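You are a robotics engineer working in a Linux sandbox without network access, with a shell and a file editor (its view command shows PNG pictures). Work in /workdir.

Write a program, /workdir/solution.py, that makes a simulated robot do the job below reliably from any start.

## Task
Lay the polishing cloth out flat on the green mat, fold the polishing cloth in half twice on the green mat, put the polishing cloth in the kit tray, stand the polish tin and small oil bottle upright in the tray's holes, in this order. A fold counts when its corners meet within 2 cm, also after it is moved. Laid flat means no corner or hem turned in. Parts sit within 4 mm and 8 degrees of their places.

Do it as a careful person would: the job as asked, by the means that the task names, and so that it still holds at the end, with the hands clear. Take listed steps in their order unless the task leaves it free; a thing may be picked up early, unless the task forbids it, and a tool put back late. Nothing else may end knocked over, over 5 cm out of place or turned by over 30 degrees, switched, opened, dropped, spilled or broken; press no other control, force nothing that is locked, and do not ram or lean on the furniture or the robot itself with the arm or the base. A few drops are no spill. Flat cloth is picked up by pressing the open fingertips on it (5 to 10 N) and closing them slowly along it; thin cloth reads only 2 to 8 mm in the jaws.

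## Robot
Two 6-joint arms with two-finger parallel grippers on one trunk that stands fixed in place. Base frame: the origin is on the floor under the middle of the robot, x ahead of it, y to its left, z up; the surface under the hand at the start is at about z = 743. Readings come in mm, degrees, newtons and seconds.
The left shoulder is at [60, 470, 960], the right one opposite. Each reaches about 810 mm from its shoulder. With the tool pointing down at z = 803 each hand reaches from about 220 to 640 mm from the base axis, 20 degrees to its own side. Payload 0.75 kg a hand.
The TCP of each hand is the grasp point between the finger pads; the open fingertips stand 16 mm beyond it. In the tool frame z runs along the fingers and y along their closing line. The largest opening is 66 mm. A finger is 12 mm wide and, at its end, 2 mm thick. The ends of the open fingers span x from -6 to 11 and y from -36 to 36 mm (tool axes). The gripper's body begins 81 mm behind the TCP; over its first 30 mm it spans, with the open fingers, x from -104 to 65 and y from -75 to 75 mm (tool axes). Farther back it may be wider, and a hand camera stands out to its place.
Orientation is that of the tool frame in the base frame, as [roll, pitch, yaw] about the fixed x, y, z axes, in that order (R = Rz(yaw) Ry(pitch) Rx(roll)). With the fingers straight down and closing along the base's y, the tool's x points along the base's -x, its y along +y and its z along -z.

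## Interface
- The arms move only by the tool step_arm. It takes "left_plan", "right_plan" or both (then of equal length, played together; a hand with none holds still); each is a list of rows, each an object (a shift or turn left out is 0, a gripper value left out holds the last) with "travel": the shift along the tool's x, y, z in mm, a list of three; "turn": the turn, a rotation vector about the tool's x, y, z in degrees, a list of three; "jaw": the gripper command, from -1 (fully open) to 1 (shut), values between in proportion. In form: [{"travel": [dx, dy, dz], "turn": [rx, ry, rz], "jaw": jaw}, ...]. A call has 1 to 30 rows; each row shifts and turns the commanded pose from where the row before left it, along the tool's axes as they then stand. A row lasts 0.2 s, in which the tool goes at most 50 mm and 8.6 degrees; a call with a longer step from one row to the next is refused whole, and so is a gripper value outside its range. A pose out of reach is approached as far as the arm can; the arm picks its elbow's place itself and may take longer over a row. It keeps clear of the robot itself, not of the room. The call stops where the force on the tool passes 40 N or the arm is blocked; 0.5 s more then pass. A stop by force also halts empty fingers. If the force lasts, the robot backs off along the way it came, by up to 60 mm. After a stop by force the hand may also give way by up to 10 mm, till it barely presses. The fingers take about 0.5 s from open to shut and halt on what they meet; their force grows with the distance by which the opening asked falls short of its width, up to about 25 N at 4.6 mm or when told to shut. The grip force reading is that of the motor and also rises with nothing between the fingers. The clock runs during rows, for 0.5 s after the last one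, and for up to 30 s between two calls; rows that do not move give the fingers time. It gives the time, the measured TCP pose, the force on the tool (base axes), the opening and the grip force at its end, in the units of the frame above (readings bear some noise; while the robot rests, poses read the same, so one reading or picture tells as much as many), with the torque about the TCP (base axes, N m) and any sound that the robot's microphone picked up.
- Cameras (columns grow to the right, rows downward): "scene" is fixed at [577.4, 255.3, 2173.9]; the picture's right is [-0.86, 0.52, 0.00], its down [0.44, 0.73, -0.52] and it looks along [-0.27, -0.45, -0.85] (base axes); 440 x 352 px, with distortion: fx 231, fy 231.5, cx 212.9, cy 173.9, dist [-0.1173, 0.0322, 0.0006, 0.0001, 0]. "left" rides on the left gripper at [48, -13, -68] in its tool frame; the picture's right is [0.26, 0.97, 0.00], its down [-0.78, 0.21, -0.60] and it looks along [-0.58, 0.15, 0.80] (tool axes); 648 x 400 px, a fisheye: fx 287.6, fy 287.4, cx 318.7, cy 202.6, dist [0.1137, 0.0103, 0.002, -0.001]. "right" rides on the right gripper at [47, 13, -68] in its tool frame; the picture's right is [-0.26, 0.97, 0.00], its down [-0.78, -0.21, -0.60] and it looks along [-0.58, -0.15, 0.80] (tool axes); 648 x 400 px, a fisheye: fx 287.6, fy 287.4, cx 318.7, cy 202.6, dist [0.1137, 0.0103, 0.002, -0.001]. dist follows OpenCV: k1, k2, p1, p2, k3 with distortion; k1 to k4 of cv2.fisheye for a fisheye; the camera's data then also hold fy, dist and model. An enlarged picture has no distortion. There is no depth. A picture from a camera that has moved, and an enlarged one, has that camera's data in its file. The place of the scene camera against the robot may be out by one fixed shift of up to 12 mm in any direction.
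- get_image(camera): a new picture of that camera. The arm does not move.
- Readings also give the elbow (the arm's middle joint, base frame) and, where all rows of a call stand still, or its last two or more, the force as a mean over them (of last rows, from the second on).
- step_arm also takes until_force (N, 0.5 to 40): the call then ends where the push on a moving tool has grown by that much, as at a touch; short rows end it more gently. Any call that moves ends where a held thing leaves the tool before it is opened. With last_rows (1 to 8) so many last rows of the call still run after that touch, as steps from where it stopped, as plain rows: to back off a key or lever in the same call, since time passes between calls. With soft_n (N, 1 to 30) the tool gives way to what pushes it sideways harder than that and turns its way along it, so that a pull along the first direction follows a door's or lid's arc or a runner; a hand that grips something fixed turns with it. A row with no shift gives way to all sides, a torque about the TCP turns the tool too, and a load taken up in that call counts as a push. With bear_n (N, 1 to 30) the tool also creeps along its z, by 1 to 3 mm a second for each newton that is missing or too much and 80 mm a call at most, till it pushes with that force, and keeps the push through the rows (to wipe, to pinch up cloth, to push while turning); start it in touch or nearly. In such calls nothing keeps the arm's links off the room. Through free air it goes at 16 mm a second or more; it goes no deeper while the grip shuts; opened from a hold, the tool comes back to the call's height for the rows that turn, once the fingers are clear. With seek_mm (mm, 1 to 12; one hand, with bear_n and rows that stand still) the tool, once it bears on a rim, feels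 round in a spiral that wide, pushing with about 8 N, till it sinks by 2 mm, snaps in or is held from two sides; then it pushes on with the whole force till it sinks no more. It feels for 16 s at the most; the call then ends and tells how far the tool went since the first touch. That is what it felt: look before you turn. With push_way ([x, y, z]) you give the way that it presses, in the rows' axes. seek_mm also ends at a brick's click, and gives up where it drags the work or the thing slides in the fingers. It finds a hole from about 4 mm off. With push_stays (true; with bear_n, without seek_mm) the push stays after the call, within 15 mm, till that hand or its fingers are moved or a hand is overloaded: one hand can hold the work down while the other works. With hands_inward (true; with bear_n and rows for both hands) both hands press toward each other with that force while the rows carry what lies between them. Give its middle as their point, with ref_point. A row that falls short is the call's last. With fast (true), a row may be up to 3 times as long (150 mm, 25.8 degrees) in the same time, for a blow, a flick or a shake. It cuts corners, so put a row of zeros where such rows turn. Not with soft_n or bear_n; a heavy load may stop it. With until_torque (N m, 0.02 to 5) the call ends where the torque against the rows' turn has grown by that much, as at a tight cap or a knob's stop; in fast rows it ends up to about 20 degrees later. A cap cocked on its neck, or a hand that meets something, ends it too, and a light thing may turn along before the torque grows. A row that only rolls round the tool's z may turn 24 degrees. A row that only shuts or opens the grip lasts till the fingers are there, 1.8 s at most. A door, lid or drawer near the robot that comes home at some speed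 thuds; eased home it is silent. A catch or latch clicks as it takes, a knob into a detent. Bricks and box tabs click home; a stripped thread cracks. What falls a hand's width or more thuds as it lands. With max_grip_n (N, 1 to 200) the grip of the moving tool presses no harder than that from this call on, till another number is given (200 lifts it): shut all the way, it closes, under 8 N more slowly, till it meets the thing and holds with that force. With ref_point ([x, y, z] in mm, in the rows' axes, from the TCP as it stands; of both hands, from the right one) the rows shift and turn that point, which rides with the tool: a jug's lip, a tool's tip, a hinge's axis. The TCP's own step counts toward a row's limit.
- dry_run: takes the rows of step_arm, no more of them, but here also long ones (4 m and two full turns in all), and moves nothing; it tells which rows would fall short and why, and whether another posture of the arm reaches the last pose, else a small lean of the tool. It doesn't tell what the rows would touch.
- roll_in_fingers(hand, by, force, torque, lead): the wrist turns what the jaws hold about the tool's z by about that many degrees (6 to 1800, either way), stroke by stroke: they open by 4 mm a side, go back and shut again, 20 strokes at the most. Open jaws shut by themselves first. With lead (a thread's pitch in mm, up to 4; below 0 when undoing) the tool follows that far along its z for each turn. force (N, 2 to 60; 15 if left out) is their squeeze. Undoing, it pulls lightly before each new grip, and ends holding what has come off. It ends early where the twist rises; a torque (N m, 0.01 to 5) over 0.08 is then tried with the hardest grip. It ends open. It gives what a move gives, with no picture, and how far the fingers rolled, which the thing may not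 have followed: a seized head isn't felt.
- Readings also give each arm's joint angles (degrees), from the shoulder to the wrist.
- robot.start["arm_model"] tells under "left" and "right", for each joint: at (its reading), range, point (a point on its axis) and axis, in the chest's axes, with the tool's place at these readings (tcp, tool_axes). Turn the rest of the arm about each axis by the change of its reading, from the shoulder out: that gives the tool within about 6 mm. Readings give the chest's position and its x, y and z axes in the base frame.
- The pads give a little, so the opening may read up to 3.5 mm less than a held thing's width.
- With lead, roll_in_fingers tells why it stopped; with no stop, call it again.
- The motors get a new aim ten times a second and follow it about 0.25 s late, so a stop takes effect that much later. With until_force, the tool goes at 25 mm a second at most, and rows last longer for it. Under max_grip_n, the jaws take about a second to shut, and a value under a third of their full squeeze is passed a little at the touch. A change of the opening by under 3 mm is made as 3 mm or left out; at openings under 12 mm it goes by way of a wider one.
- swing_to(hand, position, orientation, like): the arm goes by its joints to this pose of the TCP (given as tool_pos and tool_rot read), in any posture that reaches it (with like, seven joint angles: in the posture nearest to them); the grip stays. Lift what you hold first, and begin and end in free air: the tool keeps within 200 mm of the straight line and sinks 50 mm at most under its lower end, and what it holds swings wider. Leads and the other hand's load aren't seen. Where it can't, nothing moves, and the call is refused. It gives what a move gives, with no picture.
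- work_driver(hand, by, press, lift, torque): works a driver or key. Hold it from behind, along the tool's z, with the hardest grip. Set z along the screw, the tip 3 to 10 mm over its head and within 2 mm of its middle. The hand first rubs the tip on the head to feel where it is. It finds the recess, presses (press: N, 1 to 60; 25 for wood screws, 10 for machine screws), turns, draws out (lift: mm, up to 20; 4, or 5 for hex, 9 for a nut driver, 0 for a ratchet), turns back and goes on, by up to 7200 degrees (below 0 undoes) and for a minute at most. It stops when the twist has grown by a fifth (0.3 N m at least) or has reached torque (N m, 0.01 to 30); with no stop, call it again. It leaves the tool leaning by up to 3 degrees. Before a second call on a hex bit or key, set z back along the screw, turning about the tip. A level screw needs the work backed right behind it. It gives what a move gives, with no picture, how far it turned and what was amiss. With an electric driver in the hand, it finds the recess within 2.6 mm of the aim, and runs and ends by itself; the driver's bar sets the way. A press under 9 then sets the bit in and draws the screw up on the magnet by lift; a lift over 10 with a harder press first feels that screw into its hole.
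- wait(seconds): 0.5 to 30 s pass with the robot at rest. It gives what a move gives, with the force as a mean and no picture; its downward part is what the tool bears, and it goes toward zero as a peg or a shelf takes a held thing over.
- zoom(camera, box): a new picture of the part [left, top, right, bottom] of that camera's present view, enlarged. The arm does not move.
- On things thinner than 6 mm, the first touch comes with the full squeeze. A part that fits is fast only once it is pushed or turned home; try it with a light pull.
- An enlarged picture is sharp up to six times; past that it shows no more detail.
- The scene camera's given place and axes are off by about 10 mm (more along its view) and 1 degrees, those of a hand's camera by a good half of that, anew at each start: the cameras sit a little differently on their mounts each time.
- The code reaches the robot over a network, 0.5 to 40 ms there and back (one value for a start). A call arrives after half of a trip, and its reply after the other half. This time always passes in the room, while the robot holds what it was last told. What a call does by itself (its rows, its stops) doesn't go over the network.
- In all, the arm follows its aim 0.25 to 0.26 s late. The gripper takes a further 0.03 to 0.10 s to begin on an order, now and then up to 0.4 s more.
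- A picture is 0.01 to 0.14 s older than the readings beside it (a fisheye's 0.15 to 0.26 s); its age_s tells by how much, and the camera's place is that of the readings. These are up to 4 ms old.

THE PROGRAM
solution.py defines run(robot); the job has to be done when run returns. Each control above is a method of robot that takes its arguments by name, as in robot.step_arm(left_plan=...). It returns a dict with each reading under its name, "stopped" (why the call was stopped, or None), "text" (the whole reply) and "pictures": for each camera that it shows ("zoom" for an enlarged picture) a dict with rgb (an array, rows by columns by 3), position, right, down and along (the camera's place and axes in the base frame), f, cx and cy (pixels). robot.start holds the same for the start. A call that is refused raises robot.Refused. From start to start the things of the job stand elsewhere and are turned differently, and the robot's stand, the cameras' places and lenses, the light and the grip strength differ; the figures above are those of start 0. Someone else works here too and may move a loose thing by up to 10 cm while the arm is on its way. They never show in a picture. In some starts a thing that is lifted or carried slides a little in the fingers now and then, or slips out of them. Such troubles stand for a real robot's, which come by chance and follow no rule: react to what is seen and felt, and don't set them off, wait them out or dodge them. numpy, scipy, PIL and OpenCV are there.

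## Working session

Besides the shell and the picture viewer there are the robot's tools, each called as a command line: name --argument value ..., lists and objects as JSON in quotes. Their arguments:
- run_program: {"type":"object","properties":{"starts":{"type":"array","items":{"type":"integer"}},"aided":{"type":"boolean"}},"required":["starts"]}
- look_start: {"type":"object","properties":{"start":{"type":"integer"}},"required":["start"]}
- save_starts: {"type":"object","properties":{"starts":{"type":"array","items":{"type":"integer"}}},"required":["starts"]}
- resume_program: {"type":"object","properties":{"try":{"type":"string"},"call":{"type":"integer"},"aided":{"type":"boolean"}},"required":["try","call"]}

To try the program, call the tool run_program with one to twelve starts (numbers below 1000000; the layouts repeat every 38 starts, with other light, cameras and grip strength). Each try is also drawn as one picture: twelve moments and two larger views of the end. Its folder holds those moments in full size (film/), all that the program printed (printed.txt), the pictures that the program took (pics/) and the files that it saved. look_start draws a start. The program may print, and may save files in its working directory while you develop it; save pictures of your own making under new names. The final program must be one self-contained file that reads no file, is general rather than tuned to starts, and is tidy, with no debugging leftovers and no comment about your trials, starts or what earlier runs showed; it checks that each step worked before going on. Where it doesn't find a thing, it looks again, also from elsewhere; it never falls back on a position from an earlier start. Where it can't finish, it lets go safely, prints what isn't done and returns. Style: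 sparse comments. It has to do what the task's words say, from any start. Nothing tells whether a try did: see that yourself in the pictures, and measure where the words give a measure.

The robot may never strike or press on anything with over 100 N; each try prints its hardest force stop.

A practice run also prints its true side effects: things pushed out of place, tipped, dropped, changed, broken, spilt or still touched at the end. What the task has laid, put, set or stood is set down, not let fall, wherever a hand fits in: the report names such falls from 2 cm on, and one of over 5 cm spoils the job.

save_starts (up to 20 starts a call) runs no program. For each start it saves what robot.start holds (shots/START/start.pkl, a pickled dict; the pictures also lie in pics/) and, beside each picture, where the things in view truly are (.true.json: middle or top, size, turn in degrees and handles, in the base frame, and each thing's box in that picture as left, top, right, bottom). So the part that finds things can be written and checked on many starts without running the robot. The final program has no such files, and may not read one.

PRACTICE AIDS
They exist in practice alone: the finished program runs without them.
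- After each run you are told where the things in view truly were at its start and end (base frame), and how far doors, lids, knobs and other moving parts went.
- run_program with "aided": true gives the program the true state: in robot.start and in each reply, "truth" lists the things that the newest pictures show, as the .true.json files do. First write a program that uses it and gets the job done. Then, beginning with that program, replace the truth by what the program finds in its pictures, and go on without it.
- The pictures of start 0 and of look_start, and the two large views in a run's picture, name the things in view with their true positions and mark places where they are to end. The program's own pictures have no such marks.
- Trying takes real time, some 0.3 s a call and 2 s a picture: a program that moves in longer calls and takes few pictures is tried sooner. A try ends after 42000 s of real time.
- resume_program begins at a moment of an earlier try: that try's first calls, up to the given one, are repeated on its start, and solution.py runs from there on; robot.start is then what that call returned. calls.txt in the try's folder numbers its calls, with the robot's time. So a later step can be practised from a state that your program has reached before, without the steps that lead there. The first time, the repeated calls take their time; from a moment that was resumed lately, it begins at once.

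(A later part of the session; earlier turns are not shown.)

```bash
cd /workdir; cat src/a_geometry.py src/b_arm.py src/c_view.py
```

```text
"""Spread, fold and pack a polishing cloth, then stand the tin and the bottle in the tray.

Places are given in the mat's frame: origin in the middle of its top, x away from the
robot, y to the robot's left, z up, in mm. Hand poses are those of the fingertips.
"""
import copy
import itertools

import cv2
import numpy as np
from scipy import ndimage
from scipy.optimize import least_squares
from scipy.spatial import cKDTree
from scipy.spatial.transform import Rotation

HANDS = ("left", "right")
SIDE = {"left": 1, "right": -1}
OTHER = {"left": "right", "right": "left"}
UP = np.array([0.0, 0.0, 1.0])

TIP = 16.0
FULL_GAP = 66.0
MAT_HEIGHT = 743.0
MAT_HALF = np.array([228.0, 238.0])
GRID_PITCH = 20.0
GRID_ORIGIN = np.array([10.0, 0.0])
CLOTH = 326.0


class Failure(Exception):
    """A step that could not be done."""


# ---------------------------------------------------------------- geometry

def unit(v):
    v = np.asarray(v, float)
    return v / (np.linalg.norm(v, axis=-1, keepdims=True) + 1e-12)


def norm(v):
    return np.linalg.norm(v, axis=-1)


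def perp(v):
    return np.stack([-v[..., 1], v[..., 0]], -1)


def heading(degrees):
    a = np.radians(degrees)
    return np.stack([np.cos(a), np.sin(a)], -1)


def bearing(v):
    return np.degrees(np.arctan2(v[..., 1], v[..., 0]))


def wrap(degrees):
    return (degrees + 180.0) % 360.0 - 180.0


def at(xy, z):
    return np.array([xy[0], xy[1], z], float)


def ring_of(centre, radius, z=0.0):
    return np.c_[centre[:2] + radius * heading(np.arange(0, 360, 30)), np.full(12, z)]


def box_of(centre, half):
    return np.array([at(centre[:2] + np.multiply(half, k), 0) for k in itertools.product((-1, 0, 1), repeat=2)])


def hull_of(points, margin):
    """Twelve points round the given ones, so far outside them."""
    ways = heading(np.arange(15, 360, 30))
    return np.c_[points[np.argmax(points[:, :2] @ ways.T, 0), :2] + margin * ways, np.zeros(12)]


def turn_about(axis, degrees):
    """Rotation matrices about a coordinate axis, for any shape of angles."""
    a = np.radians(degrees)
    i, j = (axis + 1) % 3, (axis + 2) % 3
    R = np.zeros(np.shape(a) + (3, 3))
    R[..., axis, axis] = 1
    R[..., i, i] = R[..., j, j] = np.cos(a)
    R[..., j, i] = np.sin(a)
    R[..., i, j] = -np.sin(a)
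    return R


def rot_y(degrees):
    return turn_about(1, degrees)


def rot_z(degrees):
    return turn_about(2, degrees)


def rot_vec(degrees):
    return Rotation.from_rotvec(degrees, degrees=True).as_matrix()


def vec_rot(R):
    return Rotation.from_matrix(R).as_rotvec(degrees=True)


def frame(p, R=np.eye(3)):
    T = np.zeros(np.shape(R)[:-2] + (4, 4))
    T[..., :3, :3], T[..., :3, 3], T[..., 3, 3] = R, p, 1
    return T


def shifted(T, by):
    return frame(T[..., :3, 3] + by, T[..., :3, :3])


def apply(T, points):
    return np.asarray(points, float) @ T[:3, :3].T + T[:3, 3]


def between(A, B, t):
    R = A[:3, :3] @ rot_vec(t * vec_rot(A[:3, :3].T @ B[:3, :3]))
    return frame(A[:3, 3] + t * (B[:3, 3] - A[:3, 3]), R)


def along(way, marks):
    """Poses at fractional indices into a list of poses."""
    return np.array([between(way[int(m)], way[int(m) + 1], m % 1) for m in marks - 1e-9])


def leg_lengths(ways, step, turn):
    """How many steps of this size and turn each leg of the hands' ways takes."""
    return np.max([[max(norm(B[:3, 3] - A[:3, 3]) / step, norm(vec_rot(A[:3, :3].T @ B[:3, :3])) / turn, 1e-3)
                    for A, B in zip(way, way[1:])] for way in ways.values()], 0)


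def hand_pose(p, yaw, tilt=0.0):
    """Fingertips at p, level with each other, pointing down and by tilt toward yaw."""
    return frame(p, rot_z(yaw) @ rot_y(180.0 - np.asarray(tilt, float)))
# ---------------------------------------------------------------- arms

class Arm:
    """Kinematics of one arm, as read and as calibrated against the mat."""

    # joint offsets, camera mount shift and turn, sag of shoulder and elbow
    PRIOR = np.array([1.2, 1, 1, 3, 2, 3, 6, 6, 10, 0.5, 0.5, 0.5, 0.3, 0.3])
    # balls (x, y, z from the fingertips, radius) that cover the hand; the first two are the fingers
    BALLS = np.array([[0, 16, -24, 22], [0, -16, -24, 22], [0, 25, -68, 34], [0, -25, -68, 34],
                      [0, 42, -116, 42], [0, -42, -116, 42], [0, 0, -166, 48], [0, 0, -216, 48],
                      [-76, 0, -108, 40], [40, 0, -98, 28]], float)
    RADII = np.r_[BALLS[:, 3], [45] * 4]
    # how far each joint stays off its command: degrees, degrees per burden, degrees per N m
    FRICTION = np.array([0.3, 0.0, 0.25, 0.15, 0.13, 0.33])
    DRAG = np.array([0.0, 0.55, 0.27, 0.0, 0.0, 0.0])
    SAG = np.array([0.0, 0.95, 0.6, 0.0, 0.0, 0.0])
    SOFTNESS = np.array([0.3, 0.28, 0.24, 0.6, 0.24, 0.0])

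    def __init__(self, hand, start):
        model = start["arm_model"][hand]
        points = np.array(model["point"])
        upper = points[3] - points[1]
        self.hand = hand
        self.spin = np.sign(model["axis"][0][2])
        self.shoulder = points[1] + np.round(start["chest position"])
        self.links = norm(upper), norm(points[5] - points[3]), norm(model["tcp"] - points[5]) + TIP
        self.crook = np.degrees(np.arccos(upper[2] / norm(upper))) - model["at"][1]
        limits = np.delete(model["range"], 2, 0)
        self.low = np.maximum(limits[:, 0] + 4, [-120, -30, 32, -100, 14, -168])
        self.high = np.minimum(limits[:, 1] - 2, [120, 70, 165, 100, 124, 168])
        self.base = np.eye(4)
        self.errors = np.zeros(len(self.PRIOR))
        self.read(start)
        self.mount = np.linalg.inv(self.chain(self.joints)) @ camera_frame(start["pictures"][hand])
        self.command = self.joints - 0.7 * self.SAG * self.burden(self.joints)
        self.goal = self.joints.copy()
        self.lead = np.zeros(6)
        self.bias = np.zeros(6)

    def read(self, reply):
        key = self.hand + "_"
        if key + "tool_pos" not in reply:
            return
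        R = Rotation.from_euler("xyz", reply[key + "tool_rot"], degrees=True).as_matrix()
        self.joints = self.unchain(frame(reply[key + "tool_pos"] + TIP * R[:, 2], R))
        self.force = np.array(reply.get(key + "mean force", reply[key + "wrist_force"]))
        self.posture = list(reply[key + "joint angles"])
        self.gap = reply[key + "finger_gap"]

    def chain(self, q):
        """Fingertip pose in the base frame for joint angles q."""
        q = np.moveaxis(q, -1, 0)
        swivel = rot_z(self.spin * q[0])
        upper = swivel @ rot_y(q[1] + self.crook)
        fore = swivel @ rot_y(q[1] + q[2])
        tool = fore @ rot_z(self.spin * q[3]) @ rot_y(q[4]) @ rot_z(self.spin * q[5])
        tip = sum(R[..., 2] * length for R, length in zip((upper, fore, tool), self.links))
        return frame(self.shoulder + tip, tool)

    def tool(self, q):
        return self.chain(q) @ frame(-TIP * UP)

    def unchain(self, T):
        """Joint angles for fingertip poses in the base frame; out of reach the arm is straight."""
        a, b, c = self.links
        wrist = T[..., :3, 3] - c * T[..., :3, 2] - self.shoulder
        bend = np.arccos(np.clip((norm(wrist) ** 2 - a * a - b * b) / (2 * a * b), -1, 1))
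        lean = np.arctan2(norm(wrist[..., :2]), wrist[..., 2])
        lean = lean - np.arctan2(b * np.sin(bend), a + b * np.cos(bend))
        swivel, lean, bend = bearing(wrist), np.degrees(lean), np.degrees(bend)
        M = np.swapaxes(rot_z(swivel) @ rot_y(lean + bend), -1, -2) @ T[..., :3, :3]
        pitch = np.degrees(np.arccos(np.clip(M[..., 2, 2], -1, 1)))
        roll = np.degrees(np.arctan2(M[..., 2, 1], -M[..., 2, 0]))
        return np.stack([self.spin * swivel, lean - self.crook, bend + self.crook,
                         self.spin * bearing(M[..., 2]), pitch, self.spin * roll], -1)

    def burden(self, q):
        """How heavily the arm's weight bears on each joint."""
        load = np.zeros(q.shape)
        load[..., 2] = np.sin(np.radians(q[..., 1] + q[..., 2]))
        load[..., 1] = np.sin(np.radians(q[..., 1] + self.crook)) + 0.7 * load[..., 2]
        return load

    def offsets(self, q):
        return self.errors[:6] + np.r_[0, self.errors[12:], 0, 0, 0] * (self.burden(q) - [0, 1.4, 0.9, 0, 0, 0])

    def aim(self, q, press):
        """The command that takes the joints on to q, and there presses down with so many newtons."""
        self.lead = self.lead + np.minimum(np.abs(q - self.goal) / 0.4, 1) * (np.sign(q - self.goal) - self.lead)
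        self.goal = q
        burden = self.burden(q)
        levers = np.degrees(self.chain(q) - self.chain(q + np.eye(6)))[:, 2, 3] / 1000
        friction = self.lead * (self.FRICTION + self.DRAG * np.abs(burden))
        return q + self.bias + friction - self.SAG * burden + self.SOFTNESS * levers * press

    def place(self, q):
        """True fingertip pose in the mat's frame for the readings q."""
        return self.base @ self.chain(q + self.offsets(q))

    def solve(self, T):
        q = self.unchain(np.linalg.inv(self.base) @ T)
        return q - self.offsets(q)

    def margin(self, T, roll=True):
        """Degrees by which poses keep off joint limits and singular postures."""
        q = self.solve(T)
        return np.minimum(q - self.low, self.high - q)[..., :5 + roll].min(-1)

    def within_limits(self, way):
        """The poses of a way that begins here, with each joint held back at its limit."""
        q = np.degrees(np.unwrap(np.radians(np.vstack([self.goal, self.solve(way)])), axis=0))
        return self.place(np.clip(q[1:], self.low - 1, self.high + 1))

    def balls(self, q):
        """Centres of the balls that cover hand and forearm."""
        T = self.place(q)
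        hand = self.BALLS[:, :3] @ np.swapaxes(T[..., :3, :3], -1, -2) + T[..., None, :3, 3]
        forearm = (rot_z(self.spin * q[..., 0]) @ rot_y(q[..., 1] + q[..., 2]))[..., None, :, 2]
        return np.concatenate([hand, hand[..., 7:8, :] - forearm * np.arange(60, 250, 60)[:, None]], -2)

    @property
    def home(self):
        p = at(self.root + [290, -SIDE[self.hand] * 90], 250)
        return hand_pose(p, self.outward(p))

    @property
    def eye(self):
        return self.mount @ frame(self.errors[6:9], rot_vec(self.errors[9:12]))

    @property
    def pose(self):
        return self.place(self.joints)

    @property
    def target(self):
        return self.place(self.goal)

    @property
    def root(self):
        return apply(self.base, self.shoulder)[:2]

    def outward(self, p):
        return bearing(np.asarray(p)[..., :2] - self.root)


class Calibration:
    """Fits the robot's stand, joint offsets and camera mounts to views of the mat."""

    STAND = np.array([-450.0, -30.0, -MAT_HEIGHT, 0.0])
    STAND_PRIOR = np.array([300.0, 300.0, 1.0, 1.0])
    FLOOR = np.diag(np.square([0.6] * 3 + [0.15] * 3))

    def __init__(self, arms):
        self.arms = arms
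        self.shots = {hand: [] for hand in HANDS}
        self.state = np.zeros(4 + 2 * len(Arm.PRIOR))
        self.assign(self.state)

    def assign(self, state):
        stand = self.STAND + self.STAND_PRIOR * state[:4]
        for hand, errors in zip(HANDS, state[4:].reshape(2, -1)):
            self.arms[hand].base = frame(stand[:3], rot_z(stand[3]))
            self.arms[hand].errors = Arm.PRIOR * errors

    def add(self, hand, camera, covariance):
        weight = np.linalg.cholesky(np.linalg.inv(covariance + self.FLOOR)).T
        self.shots[hand].append((self.arms[hand].joints, camera, weight))

    def fit(self):
        shots = {hand: [np.array(column) for column in zip(*rows)]
                 for hand, rows in self.shots.items() if rows}

        def residuals(state):
            self.assign(state)
            out = [state]
            for hand, (joints, cameras, weights) in shots.items():
                model = self.arms[hand].place(joints) @ self.arms[hand].eye
                turn = vec_rot(model[:, :3, :3] @ np.swapaxes(cameras[:, :3, :3], 1, 2))
                miss = np.einsum("nij,nj->ni", weights, np.c_[(model - cameras)[:, :3, 3], turn])
                out.append((miss / (1 + (norm(miss)[:, None] / 6) ** 2) ** 0.25).ravel())
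            return np.concatenate(out)

        self.state = least_squares(residuals, self.state, method="lm", ftol=1e-3).x
        self.assign(self.state)
# ---------------------------------------------------------------- pictures

MAT_CHROMA = np.array([0.52, 0.29])


def camera_frame(picture):
    u, _, v = np.linalg.svd(np.array([picture[k] for k in ("right", "down", "along")], float).T)
    return frame(picture["position"], u @ v)


def disc(radius):
    size = 2 * int(round(radius)) + 1
    return cv2.getStructuringElement(cv2.MORPH_ELLIPSE, (size, size))


def shrink(mask, radius):
    return cv2.erode(mask.astype(np.uint8), disc(radius)) > 0


def grow(mask, radius):
    return cv2.dilate(mask.astype(np.uint8), disc(radius)) > 0


def blur(image, sigma):
    return cv2.GaussianBlur(image.astype(np.float32), (0, 0), sigma)


class Lens:
    def __init__(self, picture):
        self.size = np.array(picture["rgb"].shape[1::-1])
        self.focal = np.array([picture["f"], picture.get("fy", picture["f"])])
        self.centre = np.array([picture["cx"], picture["cy"]]) - 0.5
        self.angles = np.linspace(0, 1.45, 3000)
        k = picture.get("dist", np.zeros(5))
        if picture.get("model") == "fisheye":
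            self.radii = self.angles * np.polyval([*k[3::-1], 1], self.angles ** 2)
        else:
            r = np.tan(self.angles)
            self.radii = np.maximum.accumulate(r * np.polyval([k[4], k[1], k[0], 1], r * r))

    def pixels(self, points):
        angle = np.arctan2(norm(points[..., :2]), points[..., 2])
        radius = np.interp(angle, self.angles, self.radii)
        return unit(points[..., :2]) * radius[..., None] * self.focal + self.centre

    def rays(self, pixels):
        flat = (np.asarray(pixels, float) - self.centre) / self.focal
        angle = np.interp(norm(flat), self.radii, self.angles)[..., None]
        return np.concatenate([unit(flat) * np.sin(angle), np.cos(angle)], -1)


class View:
    """A picture with its camera's pose and its colours as logs of green over red and blue."""

    def __init__(self, picture, pose, cast=None):
        self.rgb = np.asarray(picture["rgb"])
        self.lens = Lens(picture)
        self.pose = pose
        logs = np.log(blur(self.rgb, 0.9) + 3)
        self.light = logs[..., 1]
        chroma = self.light[..., None] - logs[..., ::2]
        sample = chroma[::3, ::3][self.light[::3, ::3] > 3.6] - MAT_CHROMA
        if cast is None:
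            green = sample[(np.abs(sample.sum(1)) < 0.24) & (np.abs(sample[:, 0] - sample[:, 1]) < 0.8)]
            cast = np.median(green, 0) if len(green) > 300 else np.zeros(2)
        self.cast = cast
        for radius in (0.12, 0.08):
            near = sample[norm(sample - self.cast) < radius]
            if len(near) > 1000:
                self.cast = np.median(near, 0)
        chroma = chroma - self.cast.astype(np.float32)
        self.over_red, self.over_blue = chroma[..., 0], chroma[..., 1]
        self.mat = (norm(chroma - MAT_CHROMA) < 0.17) & (self.light > 3.3)

    def project(self, points):
        return self.lens.pixels(apply(np.linalg.inv(self.pose), points))

    def sample(self, layer, points):
        index = np.moveaxis(self.project(points)[..., ::-1], -1, 0)
        return ndimage.map_coordinates(layer, index, order=1, mode="nearest")

    def ground(self, pixels, z=0.0):
        """Where the pixels' rays meet the level z."""
        d = self.lens.rays(pixels) @ self.pose[:3, :3].T
        return self.pose[:3, 3] + d * ((z - self.pose[2, 3]) / np.minimum(d[..., 2], -1e-3))[..., None]


def grid_points(view):
    """Points on the mat's printed lines: pixels, normals and weights."""
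    grey = blur(np.log(view.rgb.sum(2, dtype=np.float32) + 10), 1.5)
    gy, gx = np.gradient(grey)
    gxy, gxx = np.gradient(gx)
    gyy = np.gradient(gy, axis=0)
    spread = np.hypot(gxx - gyy, 2 * gxy)
    curve = (spread - gxx - gyy) / 2
    strength = np.minimum(curve, spread)
    normal = heading(np.degrees(np.arctan2(-2 * gxy, gyy - gxx)) / 2)
    offset = (gx * normal[..., 0] + gy * normal[..., 1]) / np.maximum(curve, 1e-6)
    keep = shrink(grow(view.mat, 1), 5) & (np.abs(offset) < 0.6) & (strength > 0)
    keep[:3] = keep[-3:] = keep[:, :3] = keep[:, -3:] = False
    if keep.sum() < 300:
        return None
    keep &= strength > np.percentile(strength[keep], 55)
    pixels = np.argwhere(keep)[:, ::-1] + normal[keep] * offset[keep][:, None]
    return pixels, normal[keep], np.minimum(strength[keep] / np.percentile(strength[keep], 70), 1) ** 2


def fit_grid(view, shift_sigma, turn_sigma):
    """Camera pose and covariance that put the printed lines on the grid, up to whole cells."""
    found = grid_points(view)
    if found is None:
        return None
    pixels, normals, weights = found
    points = view.ground(pixels)
    along = np.abs(unit(view.ground(pixels + perp(normals)) - points))
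    across = np.eye(3)[(along[:, 0] > along[:, 1]).astype(int)]
    scale = np.abs(((view.ground(pixels + normals) - points) * across).sum(1))
    keep = ((along * across).sum(1) < 0.35) & (scale < 3)
    if keep.sum() < 250:
        return None
    pixels, weights, across, scale, points = (a[keep] for a in (pixels, weights, across, scale, points))
    rays = view.lens.rays(pixels)

    def off_line(p):
        d = ((p[:, :2] - GRID_ORIGIN) * across[:, :2]).sum(1)
        return (d + GRID_PITCH / 2) % GRID_PITCH - GRID_PITCH / 2

    seeds = points[::max(1, len(points) // 150), :2]
    distances = norm(seeds[:, None] - points[None, :, :2])
    window = np.exp(-0.5 * (distances / 28) ** 2) * weights
    phases = window @ (np.exp(2j * np.pi * off_line(points) / GRID_PITCH)[:, None] * across[:, :2])
    best = np.argmax(np.abs(phases).min(1) / np.sqrt(window.sum(1) + 10))
    pose = shifted(view.pose, at(-np.angle(phases[best]) / (2 * np.pi) * GRID_PITCH, 0))
    prior = np.diag([shift_sigma ** -2.0] * 3 + [turn_sigma ** -2.0] * 3)
    total = np.zeros(6)
    for radius, cut in zip((35, 35, 50, 50, 70, 70, 100, 100, 140, 190, 250, 350, 700, 700, 700),
                           (5, 4, 4, 3, 3, 3, 3, 2, 2, 2, 2, 2, 1, 0.5, 0.5)):
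        d = rays @ pose[:3, :3].T
        reach = d * (-pose[2, 3] / np.minimum(d[:, 2:], -1e-3))
        miss = off_line(pose[:3, 3] + reach)
        slope = across - UP * ((reach * across).sum(1) / reach[:, 2])[:, None]
        J = np.c_[slope, np.radians(np.cross(reach, slope))]
        w = np.clip(1 - (miss / (cut + 1.2 * scale)) ** 2, 0, 1) ** 2
        w *= 0.3 * weights * (distances[best] < radius) / (scale ** 2 + 0.1)
        information = J.T @ (J * w[:, None]) + prior
        step = -np.linalg.solve(information, J.T @ (w * miss) + prior @ total)
        total += step
        pose = frame(pose[:3, 3] + step[:3], rot_vec(step[3:]) @ pose[:3, :3])
    agree = (weights * np.cos(2 * np.pi * miss / GRID_PITCH)) @ across[:, :2]
    if (agree / (weights @ across[:, :2] + 10)).min() < 0.5:
        return None
    return pose, np.linalg.inv(information)


def fit_cells(view, pose, span):
    """Whole-cell shifts of the camera that fit the mat's edges about equally well."""
    v, u = np.mgrid[2:view.rgb.shape[0]:3, 2:view.rgb.shape[1]:3]
    d = view.lens.rays(np.stack([u, v], -1)) @ pose[:3, :3].T
    points = pose[:2, 3] - d[..., :2] * pose[2, 3] / np.minimum(d[..., 2:], -1e-3)
    near = np.abs(points).max(-1) < 400 + span
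    bench = (view.over_blue < -0.02) & (view.over_red > 0.08) & (view.light > 4)
    on, off = (points[shrink(mask, 2)[v, u] & near] for mask in (view.mat, bench))
    shifts = GRID_PITCH * np.arange(-(span // GRID_PITCH), span // GRID_PITCH + 1)

    def inside(p, slack):
        x, y = (np.abs(p[:, a] + shifts[:, None]) < MAT_HALF[a] + slack for a in (0, 1))
        return x.astype(np.float32) @ y.astype(np.float32).T

    wrong = len(on) - inside(on, 3) + inside(off, -3)
    if wrong.min() > 0.03 * len(on):
        return np.zeros((0, 2))
    return shifts[np.argwhere(wrong < wrong.min() + 8)]
```

```bash
cd /workdir; cat src/d_rig.py
```

```text
# ---------------------------------------------------------------- moving and looking

class Rig:
    """Both arms and their cameras."""

    PLATE_EDGE = np.array([182.0, 0.0, 835.0])
    LEANS = np.moveaxis(np.mgrid[-90:91:6.0, -90:91:6.0], 0, -1)

    def __init__(self, robot):
        self.robot = robot
        self.arms = {hand: Arm(hand, robot.start) for hand in HANDS}
        self.lenses = {hand: Lens(robot.start["pictures"][hand]) for hand in HANDS}
        self.calibration = Calibration(self.arms)
        self.casts = {}
        self.things = {}
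        self.at_rest = True

    @property
    def front(self):
        """The spot before the robot where both hands work best."""
        return (self.arms["left"].root + self.arms["right"].root) / 2 + [370, 0]

    def send(self, joints, gaps=None, **options):
        """Plays rows of joint commands; tells whether the robot stopped short of their end."""
        paths = {hand: np.vstack([self.arms[hand].command, rows]) for hand, rows in joints.items()}
        parts = np.ceil(leg_lengths({hand: self.arms[hand].tool(path) for hand, path in paths.items()}, 48, 8.2))
        marks = np.concatenate([[0], *(row + np.arange(1, count + 1) / count for row, count in enumerate(parts))])
        plans = {}
        for hand, path in paths.items():
            tools = self.arms[hand].tool(np.transpose([np.interp(marks, np.arange(len(path)), q) for q in path.T]))
            plans[hand] = [{"travel": step[:3, 3].round(6).tolist(), "turn": vec_rot(step[:3, :3]).round(6).tolist()}
                           for step in np.linalg.inv(tools[:-1]) @ tools[1:]]
            if gaps and hand in gaps:
                openings = np.atleast_1d(gaps[hand])
                for row, gap in zip(plans[hand], np.interp(marks[1:] - 1, np.arange(len(openings)), openings)):
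                    row["jaw"] = float(1 - 2 * gap / FULL_GAP)
            self.arms[hand].command = path[-1]
        for first in range(0, len(marks) - 1, 30):
            reply = self.read(self.robot.step_arm(
                **{hand + "_plan": plan[first:first + 30] for hand, plan in plans.items()}, **options))
            if reply["stopped"] or "out of reach" in reply["text"]:
                self.anchor(joints)
                return True
        return False

    def read(self, reply, at_rest=False):
        self.at_rest = at_rest
        for arm in self.arms.values():
            arm.read(reply)
        return reply

    def anchor(self, hands):
        """Holds the hands where they are, by a command that does not build on the ones before."""
        for hand in hands:
            arm = self.arms[hand]
            arm.goal, arm.lead = arm.joints.copy(), np.zeros(6)
            arm.command = arm.aim(arm.goal, 0)
            tool = arm.tool(arm.command)
            angles = Rotation.from_matrix(tool[:3, :3]).as_euler("xyz", degrees=True)
            try:
                self.read(self.robot.swing_to(hand=hand, position=tool[:3, 3].tolist(),
                                              orientation=angles.tolist(), like=arm.posture))
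            except self.robot.Refused:
                arm.command = arm.joints.copy()

    def follow(self, joints, gaps=None, press=0.0):
        """Follows joint paths; gaps and press may change from row to row."""
        return self.send({hand: [self.arms[hand].aim(*row) for row in zip(path, np.broadcast_to(press, len(path)))]
                          for hand, path in joints.items()}, gaps)

    def jaws(self, hands, gaps, press=0.0):
        """Takes the jaws through these gaps, with the hands standing still."""
        return self.follow({hand: [self.arms[hand].goal] * len(gaps) for hand in hands}, dict.fromkeys(hands, gaps), press)

    def room(self, hand, joints):
        """Clearance of an arm from the bench, the robot's own plate and the things about."""
        arm = self.arms[hand]
        balls = arm.balls(joints)
        plate = apply(arm.base, self.PLATE_EDGE)
        gaps = [balls[..., 2:, 2] - arm.RADII[2:], norm(np.maximum((balls - plate)[..., ::2], 0)) - arm.RADII]
        for centre, half, top in self.things.values():
            outside = np.concatenate([np.abs(balls[..., :2] - centre) - half, balls[..., 2:] - top], -1)
            gaps.append(norm(np.maximum(outside, 0)) - arm.RADII)
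        return np.concatenate(gaps, -1).min(-1)

    def apart(self, joints):
        """Clearance between the arms; one that is not named stands still."""
        left, right = (arm.balls(joints.get(hand, arm.goal)) for hand, arm in self.arms.items())
        gaps = norm(left[..., :, None, :] - right[..., None, :, :]) - Arm.RADII - Arm.RADII[:, None]
        return gaps.min((-1, -2))

    def feasible(self, poses, slack=0.0):
        """Which of the hands' poses are within reach and clear of everything."""
        joints = {hand: self.arms[hand].solve(T) for hand, T in poses.items()}
        ok = self.apart(joints) > 10 - 5 * slack
        for hand, T in poses.items():
            ok = ok & (self.arms[hand].margin(T) > -slack) & (self.room(hand, joints[hand]) > 6 - 3 * slack)
        return ok

    def clear_above(self, hand, poses):
        """Which poses the hand can go straight down to, with the other one at rest."""
        away = {OTHER[hand]: self.arms[OTHER[hand]].home}
        return np.all([self.feasible({hand: shifted(poses, z * UP), **away}) for z in (-2, 65)], 0)

    def move(self, ways, speed=150.0, gaps=None, rest=0, ease=False, close=False):
        """Moves the hands together along straight lines through their lists of poses.

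        A close move is a short one that is meant to come near things."""
        ways = {hand: [self.arms[hand].target, *np.reshape(way, (-1, 4, 4))] for hand, way in ways.items()}
        times = np.r_[0, np.cumsum(leg_lengths(ways, 0.2 * speed, 6))]
        count = int(np.ceil(times[-1])) + 3 * ease
        pace = np.minimum(np.minimum(np.arange(count), np.arange(count)[::-1]) + 1, 4 if ease else 1)
        ticks = np.r_[np.cumsum(pace) / pace.sum(), np.ones(rest)] * times[-1]
        poses = {hand: along(way, np.interp(ticks, times, np.arange(len(times)))) for hand, way in ways.items()}
        if not close and not self.feasible({hand: T[min(2, count - 1):] for hand, T in poses.items()}, slack=3).all():
            raise Failure("a move was out of reach or in the way of something")
        return self.follow({hand: self.arms[hand].solve(T) for hand, T in poses.items()}, gaps)

    def settle(self, hand, pose, tolerance):
        """Comes down to a pose aslant, so that the joints' friction repeats, till the hand is there."""
        arm = self.arms[hand]
        for _ in range(4):
            self.move({hand: [shifted(pose, at(6 * heading(arm.outward(pose[:3, 3]) + 90), 14)), pose]}, 45, close=True)
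            self.trim([hand])
            if norm((arm.pose - pose)[:2, 3]) < tolerance:
                return

    def seek(self, hand):
        """Lets the robot feel for a hole with what the hand holds."""
        self.send({hand: [self.arms[hand].command] * 3}, bear_n=6, seek_mm=5)
        self.anchor([hand])

    def strains(self, hand, ideal, partner=None):
        """Costs of a grid of leans from an ideal pose, and the grid's two axes.

        With the other hand's fingertips at partner, leaning about the line to it is cheap."""
        arm, point = self.arms[hand], ideal[:3, 3]
        line = heading(arm.outward(point)) if partner is None else (partner - point)[:2]
        axes = unit([at(line, 0), at(perp(line), 0)])
        poses = frame(point, rot_vec(self.LEANS.reshape(-1, 2) @ axes) @ ideal[:3, :3])
        joints = arm.solve(poses)
        if partner is None:
            spare = self.apart({hand: joints}) - 20
        else:
            spare = norm(line) / 2 - 7 - ((arm.balls(joints) - point) @ axes[0] + arm.RADII)[:, :len(arm.BALLS)].max(1)
        short = np.maximum([4 - arm.margin(poses, roll=False), 6 - self.room(hand, joints) / 2, -spare / 2], 0).sum(0)
        costs = norm(self.LEANS / [70, 70 if partner is None else 40]) ** 2
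        return costs + 0.3 * short.reshape(costs.shape) ** 2, axes

    def leaning(self, hand, ideals, partners):
        """Poses near the ideal ones that lean smoothly, and no more than reach and room need."""
        costs, axes = zip(*(self.strains(hand, T, partner) for T, partner in zip(ideals, partners)))
        size = len(self.LEANS)
        totals = [(norm(self.LEANS) / 16) ** 2 + costs[0]]
        steps = -(norm(self.LEANS[size // 2 - 2:size // 2 + 3, size // 2 - 2:size // 2 + 3]) / 16) ** 2
        for cost in costs[1:]:
            totals.append(ndimage.grey_erosion(totals[-1], structure=steps, mode="nearest") + cost)
        leans = []
        for total in totals[::-1]:
            step = (norm(self.LEANS - leans[-1]) / 16) ** 2 if leans else 0
            leans.append(self.LEANS.reshape(-1, 2)[np.argmin(total + step)])
        leans = ndimage.gaussian_filter1d(leans[::-1], 0.7, axis=0, mode="nearest")
        poses = frame(ideals[:, :3, 3], rot_vec(np.einsum("ni,nij->nj", leans, axes)) @ ideals[:, :3, :3])
        return self.arms[hand].within_limits(poses)

    def steer(self, ways):
        """Close-set poses along lists of ideal poses, leant to stay within reach."""
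        ways = {hand: [self.arms[hand].target, *np.reshape(way, (-1, 4, 4))] for hand, way in ways.items()}
        counts = np.ceil(leg_lengths(ways, 22, 8))
        marks = np.concatenate([leg + np.arange(1, count + 1) / count for leg, count in enumerate(counts)])
        ideals = {hand: along(way, marks) for hand, way in ways.items()}
        return {hand: self.leaning(hand, T, ideals[OTHER[hand]][:, :3, 3] if len(ways) == 2 else [None] * len(T))
                for hand, T in ideals.items()}

    def route(self, stages):
        """Joint paths through these stages, or None if they come too near something."""
        here = {hand: arm.goal for hand, arm in self.arms.items()}
        legs = []
        for stage in stages:
            count = 1
            for hand, end in stage.items():
                tools = self.arms[hand].chain(np.linspace(here[hand], end, 21))
                steps = np.linalg.inv(tools[:-1]) @ tools[1:]
                count = max(count, norm(steps[:, :3, 3]).max() / 1.9, norm(vec_rot(steps[:, :3, :3])).max() / 0.31)
            ticks = np.cumsum(np.r_[0, np.ones(int(count + 0.4)), 0.5, 0.15])[:, None]
            legs.append({hand: q + (stage.get(hand, q) - q) * ticks / ticks[-1] for hand, q in here.items()})
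            here.update(stage)
            checks = [(self.apart(legs[-1]), 25)]
            for hand in stage:
                checks.append((self.room(hand, legs[-1][hand]), 25))
                checks.append((self.arms[hand].place(legs[-1][hand])[:, 2, 3], 100))
            if any(gaps.min() < min(wanted, gaps[0] - 5, gaps[-1] - 5) for gaps, wanted in checks):
                return None
        moving = {hand for stage in stages for hand in stage}
        return {hand: np.vstack([leg[hand][1:] for leg in legs]) for hand in moving}

    def swing(self, poses, gaps=None):
        """Moves the hands through free air by their joints, by a detour if need be."""
        ends = {hand: self.arms[hand].solve(pose) for hand, pose in poses.items()}
        homes = {hand: self.arms[hand].solve(self.arms[hand].home) for hand in poses}
        singly = [{hand: end} for hand, end in ends.items()]
        plans = [[ends], singly, singly[::-1]]
        for share in (0.15, 0.3, 0.6, 1.0):
            plans.append([{hand: share * homes[hand] + (1 - share) * (self.arms[hand].goal + end) / 2
                           for hand, end in ends.items()}, ends])
        for order in itertools.permutations(poses):
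            backs = [{hand: np.r_[self.arms[hand].goal[0], homes[hand][1:5], self.arms[hand].goal[5]]} for hand in order]
            fronts = {hand: np.r_[end[0], homes[hand][1:5], end[5]] for hand, end in ends.items()}
            plans.append([*backs, fronts, *singly])
        for detours in np.random.default_rng(0).normal([0, -15, 10, 0, 0, 0], [12, 10, 20, 10, 10, 30], (80, 2, 6)):
            plans.append([{hand: np.clip(end + detour, self.arms[hand].low, self.arms[hand].high)
                           for (hand, end), detour in zip(ends.items(), detours)}, ends])
        for stages in plans:
            joints = self.route(stages)
            if joints:
                if self.follow(joints, gaps):
                    raise Failure("an arm was stopped on its way")
                self.trim(joints, 0.5)
                return
        raise Failure("no clear way for the arms")

    def withdraw(self, hands=HANDS):
        """Raises the hands and takes them to their places of rest."""
        low = {hand: self.arms[hand] for hand in hands if self.arms[hand].target[2, 3] < 60}
        if low:
            self.move({hand: shifted(arm.target, UP * (70 - arm.target[2, 3])) for hand, arm in low.items()})
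        away = {hand: self.arms[hand].home for hand in hands if not np.allclose(self.arms[hand].target, self.arms[hand].home, atol=1)}
        if away:
            self.swing(away)

    def trim(self, hands, share=1.0):
        """After a move in free air, makes up for what the hands fell short by."""
        for hand in hands:
            arm = self.arms[hand]
            arm.bias = np.clip(arm.bias + share * (arm.goal - arm.joints), -1.5, 1.5)

    def look(self, hand, learn=True):
        """A picture from a hand; where the mat is in it, the calibration learns from it."""
        arm = self.arms[hand]
        if not self.at_rest:
            self.read(self.robot.wait(seconds=0.5), at_rest=True)
        picture = self.robot.get_image(camera=hand)["pictures"][hand]
        view = View(picture, arm.pose @ arm.eye, self.casts.get(hand))
        known = len(self.calibration.shots[hand])
        found = learn and fit_grid(view, *((15, 5) if known < 4 else (4, 1)))
        if not found:
            return view
        pose, covariance = found
        self.casts[hand] = view.cast
        shifts = fit_cells(view, pose, 300 if known < 1 else 60)
        strays = norm(shifts + pose[:2, 3] - view.pose[:2, 3])
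        if len(shifts) == 1 and known < 4 or len(shifts) and known >= 3 and strays.min() < 7:
            view.pose = shifted(pose, at(shifts[np.argmin(strays)], 0))
            self.calibration.add(hand, view.pose, covariance)
            self.calibration.fit()
        return view

    def zoom(self, hand, view, points):
        """An enlarged picture of the part of a view, just taken, that holds these points."""
        pixels = view.project(points)
        low, high = np.maximum(pixels.min(0), 0), np.minimum(pixels.max(0), view.lens.size)
        if (high - low).min() < 10:
            return view
        picture = self.robot.zoom(camera=hand, box=[int(x) for x in (*low, *high)])["pictures"]["zoom"]
        return View(picture, view.pose, view.cast)

    def viewpoint(self, hand, point, distance, yaw, slant, row=85):
        """Hand pose that shows the point in this picture row, looking along yaw at this slant."""
        arm, lens = self.arms[hand], self.lenses[hand]
        ray = arm.eye[:3, :3] @ lens.rays([lens.centre[0], row])
        right = unit(arm.eye[:3, 0] - ray * (ray @ arm.eye[:3, 0]))
        sight = hand_pose(point, yaw, slant)[..., :3, :3]
        R = sight @ np.array([np.cross(right, ray), right, ray])
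        return frame(point - distance * sight[..., 2] - R @ arm.eye[:3, 3], R)

    def hidden(self, hand, poses, points, joints):
        """For each pose, the share of the points that its camera misses, with the other arm at joints."""
        arm, other, lens = self.arms[hand], self.arms[OTHER[hand]], self.lenses[hand]
        points = np.vstack([points, 0.4 * (points + np.roll(points, 1, 0)) + 0.2 * points.mean(0)])
        eyes = (poses @ arm.eye)[:, None, :3, 3]
        sights = unit(points - eyes)
        rays = sights @ poses[:, :3, :3]
        outside = (np.abs(lens.pixels(rays @ arm.eye[:3, :3]) - lens.size / 2) > lens.size / 2 - 6).any(-1)
        jaws = arm.eye[:3, 3] + rays * ((np.sign(rays[..., 1:2]) * 32 - arm.eye[1, 3]) / rays[..., 1:2])
        fingers = (jaws[..., 2] < 3) & (np.abs(jaws[..., 0]) < 12 - 0.25 * jaws[..., 2])
        plate = apply(arm.base, self.PLATE_EDGE) - eyes
        ledge = sights[..., 0] * plate[..., 2] / sights[..., 2] < plate[..., 0]
        limbs = (norm(np.cross(other.balls(joints) - eyes[:, :, None], sights[:, :, None])) < other.RADII).any(-1)
        return (outside | fingers | ledge | limbs).mean(1)

    def lookout(self, hand, points, turn=0.0, partner=None):
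        """A near and steep pose from which the hand sees the points, with the other hand at partner."""
        arm, other = self.arms[hand], self.arms[OTHER[hand]]
        centre = (points.min(0) + points.max(0)) / 2
        turns, slants, distances = (a.ravel() for a in np.mgrid[-45:46:15, 16:65:6, 220:561:40])
        poses = np.vstack([self.viewpoint(hand, centre, distances[:, None], arm.outward(centre) + turn + turns, slants, row)
                           for row in (90, 115, 140)])
        cost = np.tile(slants + 0.3 * np.abs(turns) + distances / 10, 3)
        partner = other.target if partner is None else partner
        joints = {hand: arm.solve(poses), other.hand: other.solve(partner)}
        ok = (arm.margin(poses) > 1) & (self.room(hand, joints[hand]) > 25) & (self.apart(joints) > 35)
        if not ok.any():
            return None
        return poses[ok][np.argmin(cost[ok] + 250 * self.hidden(hand, poses[ok], points, joints[other.hand]))]

    def inspect(self, hand, points, turn=0.0):
        """Takes a hand to where it sees the points; returns an enlarged view of them, or None."""
        pose = self.lookout(hand, points, turn)
        if pose is None:
            return None
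        self.swing({hand: pose}, {hand: FULL_GAP})
        return self.zoom(hand, self.look(hand), np.vstack([ring_of(p, 20, z) for p in points for z in (0, 60)]))

    def calibrate(self):
        """Looks at the mat from a spread of postures."""
        # x and y of the point looked at, distance, turn from the arm's direction, slant
        stations = [(0, 60, 450, 0, 22), (-40, 120, 380, 50, 15), (40, 130, 380, -45, 20),
                    (-120, 170, 260, 85, 15), (60, 180, 260, 0, 35), (-130, 170, 240, -70, 15),
                    (-140, 170, 230, 0, -12), (-60, 100, 420, 20, 10), (0, 150, 330, -20, 30),
                    (-100, 150, 300, 40, 25), (-80, 140, 300, -50, 5)]
        for x, y, distance, turn, slant in stations:
            poses = {}
            for hand, arm in self.arms.items():
                point = np.array([x, SIDE[hand] * y, 0.0])
                options = self.viewpoint(hand, point, distance, arm.outward(point) + SIDE[hand] * turn,
                                         slant + np.arange(0, 30, 5))
                options = options[(arm.margin(options) > 0) & (self.room(hand, arm.solve(options)) > 15)]
                if len(options) and len(self.calibration.shots[hand]) < 7:
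                    poses[hand] = options[0]
            if len(poses) == 2 and not self.feasible(poses):
                hand = min(HANDS, key=lambda h: -len(self.calibration.shots[h]))
                poses[hand] = self.arms[hand].home
            if poses and self.feasible(poses):
                self.swing(poses, dict.fromkeys(poses, FULL_GAP))
                for hand in poses:
                    self.look(hand)
        if min(len(shots) for shots in self.calibration.shots.values()) < 4:
            raise Failure("the green mat was not found")
```

```bash
cd /workdir; cat src/e_clothsight.py
```

```text
# ---------------------------------------------------------------- seeing the cloth

class ClothMap:
    """A view laid onto the mat's plane at 1 mm a pixel, with the cloth and its hem marked."""

    HALF = 360
    LEVEL = 2.0

    def __init__(self, view, centre=(0, 0)):
        self.view = view
        self.origin = np.round(centre[:2]) - self.HALF
        places = np.moveaxis(np.mgrid[:2 * self.HALF, :2 * self.HALF], 0, -1) + self.origin
        pixels = view.project(np.dstack([places, np.full(places.shape[:2], self.LEVEL)])).astype(np.float32)
        layers = np.dstack([view.over_red, view.over_blue, view.light]).astype(np.float32)
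        self.over_red, self.over_blue, self.light = cv2.split(cv2.remap(layers, pixels, None, cv2.INTER_LINEAR))
        warm = (self.over_blue - self.over_red > 0.72) & (self.over_red < 0.1) & (self.light > 2.9)
        yellow = warm & (self.over_blue > 0.85) & (self.over_red > -0.35)
        labels, count = ndimage.label(warm)
        votes = np.bincount(labels[yellow], minlength=count + 1)
        self.cloth = (votes > max(150, 0.02 * votes.max()))[labels]
        self.bare = ~self.cloth & (self.light > 2.9) & ((self.over_red > 0.3) | (self.light > 4.3))
        self.area = self.cloth.sum()
        redness = -self.over_red / np.maximum(self.over_blue - self.over_red, 0.5)
        self.redness = redness - (np.median(redness[self.cloth]) if self.area else 0)
        self.hem = np.clip((self.redness - 0.05) / 0.12, 0, 1) * grow(self.cloth, 1)

    def sample(self, layer, points):
        index = np.moveaxis(np.asarray(points) - self.origin, -1, 0)
        return ndimage.map_coordinates(np.asarray(layer, np.float32), index, order=1)

    def points(self):
        return np.argwhere(self.cloth) + self.origin

    def outline(self):
        """The outline at 1 mm steps, anticlockwise, with its inward normals."""
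        contours, _ = cv2.findContours(self.cloth.astype(np.uint8), cv2.RETR_EXTERNAL, cv2.CHAIN_APPROX_NONE)
        ring = max(contours, key=cv2.contourArea)[:, 0, ::-1].astype(np.float32)
        ring = ring if cv2.contourArea(ring, True) > 0 else ring[::-1]
        ring = ndimage.gaussian_filter1d(ring, 1.2, axis=0, mode="wrap")
        run = np.r_[0, np.cumsum(norm(np.diff(ring, axis=0)))]
        ring = np.stack([np.interp(np.arange(run[-1]), run, c) for c in ring.T], 1) + self.origin
        return ring, perp(unit(np.roll(ring, -4, 0) - np.roll(ring, 4, 0)))


class Spots:
    """Places along a map's outline, graded by how likely a pinch there takes one hem alone."""

    PITCH = 4

    def __init__(self, sheet, other):
        self.openness = min(sheet.area, other.area) / CLOTH ** 2
        ring, inward = sheet.outline()
        depths = np.arange(1, 5)[:, None, None]

        def nearby(values, size=13):
            return ndimage.uniform_filter1d(values.astype(float), size, mode="wrap")

        def angle(near, far):
            ahead, behind = (np.roll(ring, far * s, 0) - np.roll(ring, near * s, 0) for s in (-1, 1))
            return (bearing(behind) - bearing(ahead)) % 360

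        hem = sheet.sample(sheet.hem, ring + depths * inward).max(0)
        bare = sheet.sample(sheet.bare, ring - (2 * depths + 4) * inward).mean(0)
        creases = np.clip(np.hypot(*np.gradient(blur(sheet.light, 1.0))) / 0.06 - 0.5, 0, 1)
        flaws = sheet.sample(np.where(sheet.cloth, np.maximum(sheet.hem, creases), 1),
                             ring + np.arange(8, 24, 2)[:, None, None] * inward).mean(0)
        raised = cKDTree(other.outline()[0]).query(ring)[0]
        grade = nearby(hem) * nearby(bare) * np.exp(-3 * nearby(flaws) - ((angle(0, 12) - 178) / 50) ** 2)
        grade *= (0.25 + 0.75 * np.exp(-(nearby(raised) / 5) ** 2)) * (1 - nearby(other.sample(other.bare, ring + 5 * inward)))
        corner = nearby(hem, 41) * np.exp(-((angle(4, 18) - 88) / 30) ** 2)
        notch = np.clip((angle(2, 14) - 200) / 70, 0, 0.85)
        self.points, self.inward, self.hem, self.grade, self.corner, self.notch = (
            a[::self.PITCH] for a in (ring, inward, nearby(hem, 5), grade, corner, notch))

    def runs(self):
        """Pairs of spots that may share a hem: their indices, their distance along it, and their worth."""
        count = len(self.points)
        first = np.arange(count)[:, None]
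        steps = np.arange(min(count // 2, 380 // self.PITCH))
        last = (first + steps) % count
        hem = np.cumsum(self.hem[last], 1) / (steps + 1)
        breaks = np.roll(np.maximum.accumulate(np.maximum(self.corner, self.notch)[last] * (steps > 2), 1), 2, 1)
        length = np.broadcast_to(steps * self.PITCH, last.shape)
        worth = np.interp(length, [90, 200, 270, 295, 320, 380], [0, 0.55, 0.8, 1, 1, 0.7])
        worth *= np.abs(hem) ** 1.5 * (1 - breaks) * np.sqrt(np.abs(self.grade[first] * self.grade[last]))
        worth *= np.minimum(norm(self.points[last] - self.points[first]) / (length + 1), 1) ** (14 * max(self.openness - 0.27, 0))
        return np.broadcast_to(first, last.shape).ravel(), last.ravel(), length.ravel(), worth.ravel()


class Patch:
    """The cloth as a four-sided patch, from maps that share their origin."""

    def __init__(self, sheets):
        whole = copy.copy(sheets[0])
        whole.cloth = np.any([sheet.cloth for sheet in sheets], 0)
        whole.cloth &= ~np.any([shrink(sheet.bare, 1) for sheet in sheets], 0)
        whole.hem = np.max([sheet.hem for sheet in sheets], 0)
        ring, inward = whole.outline()
        box = cv2.boxPoints(cv2.minAreaRect(ring.astype(np.float32)))
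        self.corners = box[np.argsort(bearing(box - box.mean(0)))].astype(float)
        for _ in range(2):
            nearest = np.argmin(self.depths(ring), 1)
            if np.bincount(nearest, minlength=4).min() > 20:
                lines = np.array([cv2.fitLine(ring[nearest == side].astype(np.float32), cv2.DIST_L1, 0, 0.01, 0.01)[:, 0]
                                  for side in range(4)], float)
                lines = np.c_[perp(lines[:, :2]), -(perp(lines[:, :2]) * lines[:, 2:]).sum(1)]
                meets = np.cross(np.roll(lines, 1, 0), lines)
                if np.abs(meets[:, 2]).min() > 0.7:
                    self.corners = meets[:, :2] / meets[:, 2:]
        self.sheets = sheets
        self.ring = ring
        self.centre = self.corners.mean(0)
        self.middles = (np.roll(self.corners, -1, 0) + self.corners) / 2
        self.middles += np.diag(self.depths(ring[cKDTree(ring).query(self.middles)[1]]))[:, None] * self.inward
        self.sides = norm(np.roll(self.corners, -1, 0) - self.corners)
        self.area = whole.cloth.sum()
        self.blunt = cKDTree(ring).query(self.corners)[0]
        self.ragged = np.abs(self.depths(ring).min(1)).max()
        hem = whole.sample(whole.hem, ring + np.arange(0, 6)[:, None, None] * inward).max(0) > 0.4
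        self.hemmed = np.bincount(nearest, hem, 4) / (np.bincount(nearest, minlength=4) + 1e-9)
        strays = np.sort(self.depths(np.argwhere(whole.cloth & (whole.hem > 0.7)) + whole.origin).min(1))
        self.stray = strays[-15] if len(strays) > 15 else 0.0

    @property
    def inward(self):
        return perp(unit(np.roll(self.corners, -1, 0) - self.corners))

    def depths(self, points):
        """How far inside each of the sides the points lie."""
        return ((points[:, None] - self.corners) * self.inward).sum(-1)

    @property
    def unevenness(self):
        """Below 1 if the cloth lies open with no corner or hem turned in."""
        return max((CLOTH - self.sides.min()) / 14, self.blunt.max() / 11, self.ragged / 10,
                   (1 - self.hemmed.min()) / 0.12, self.stray / 13)
```

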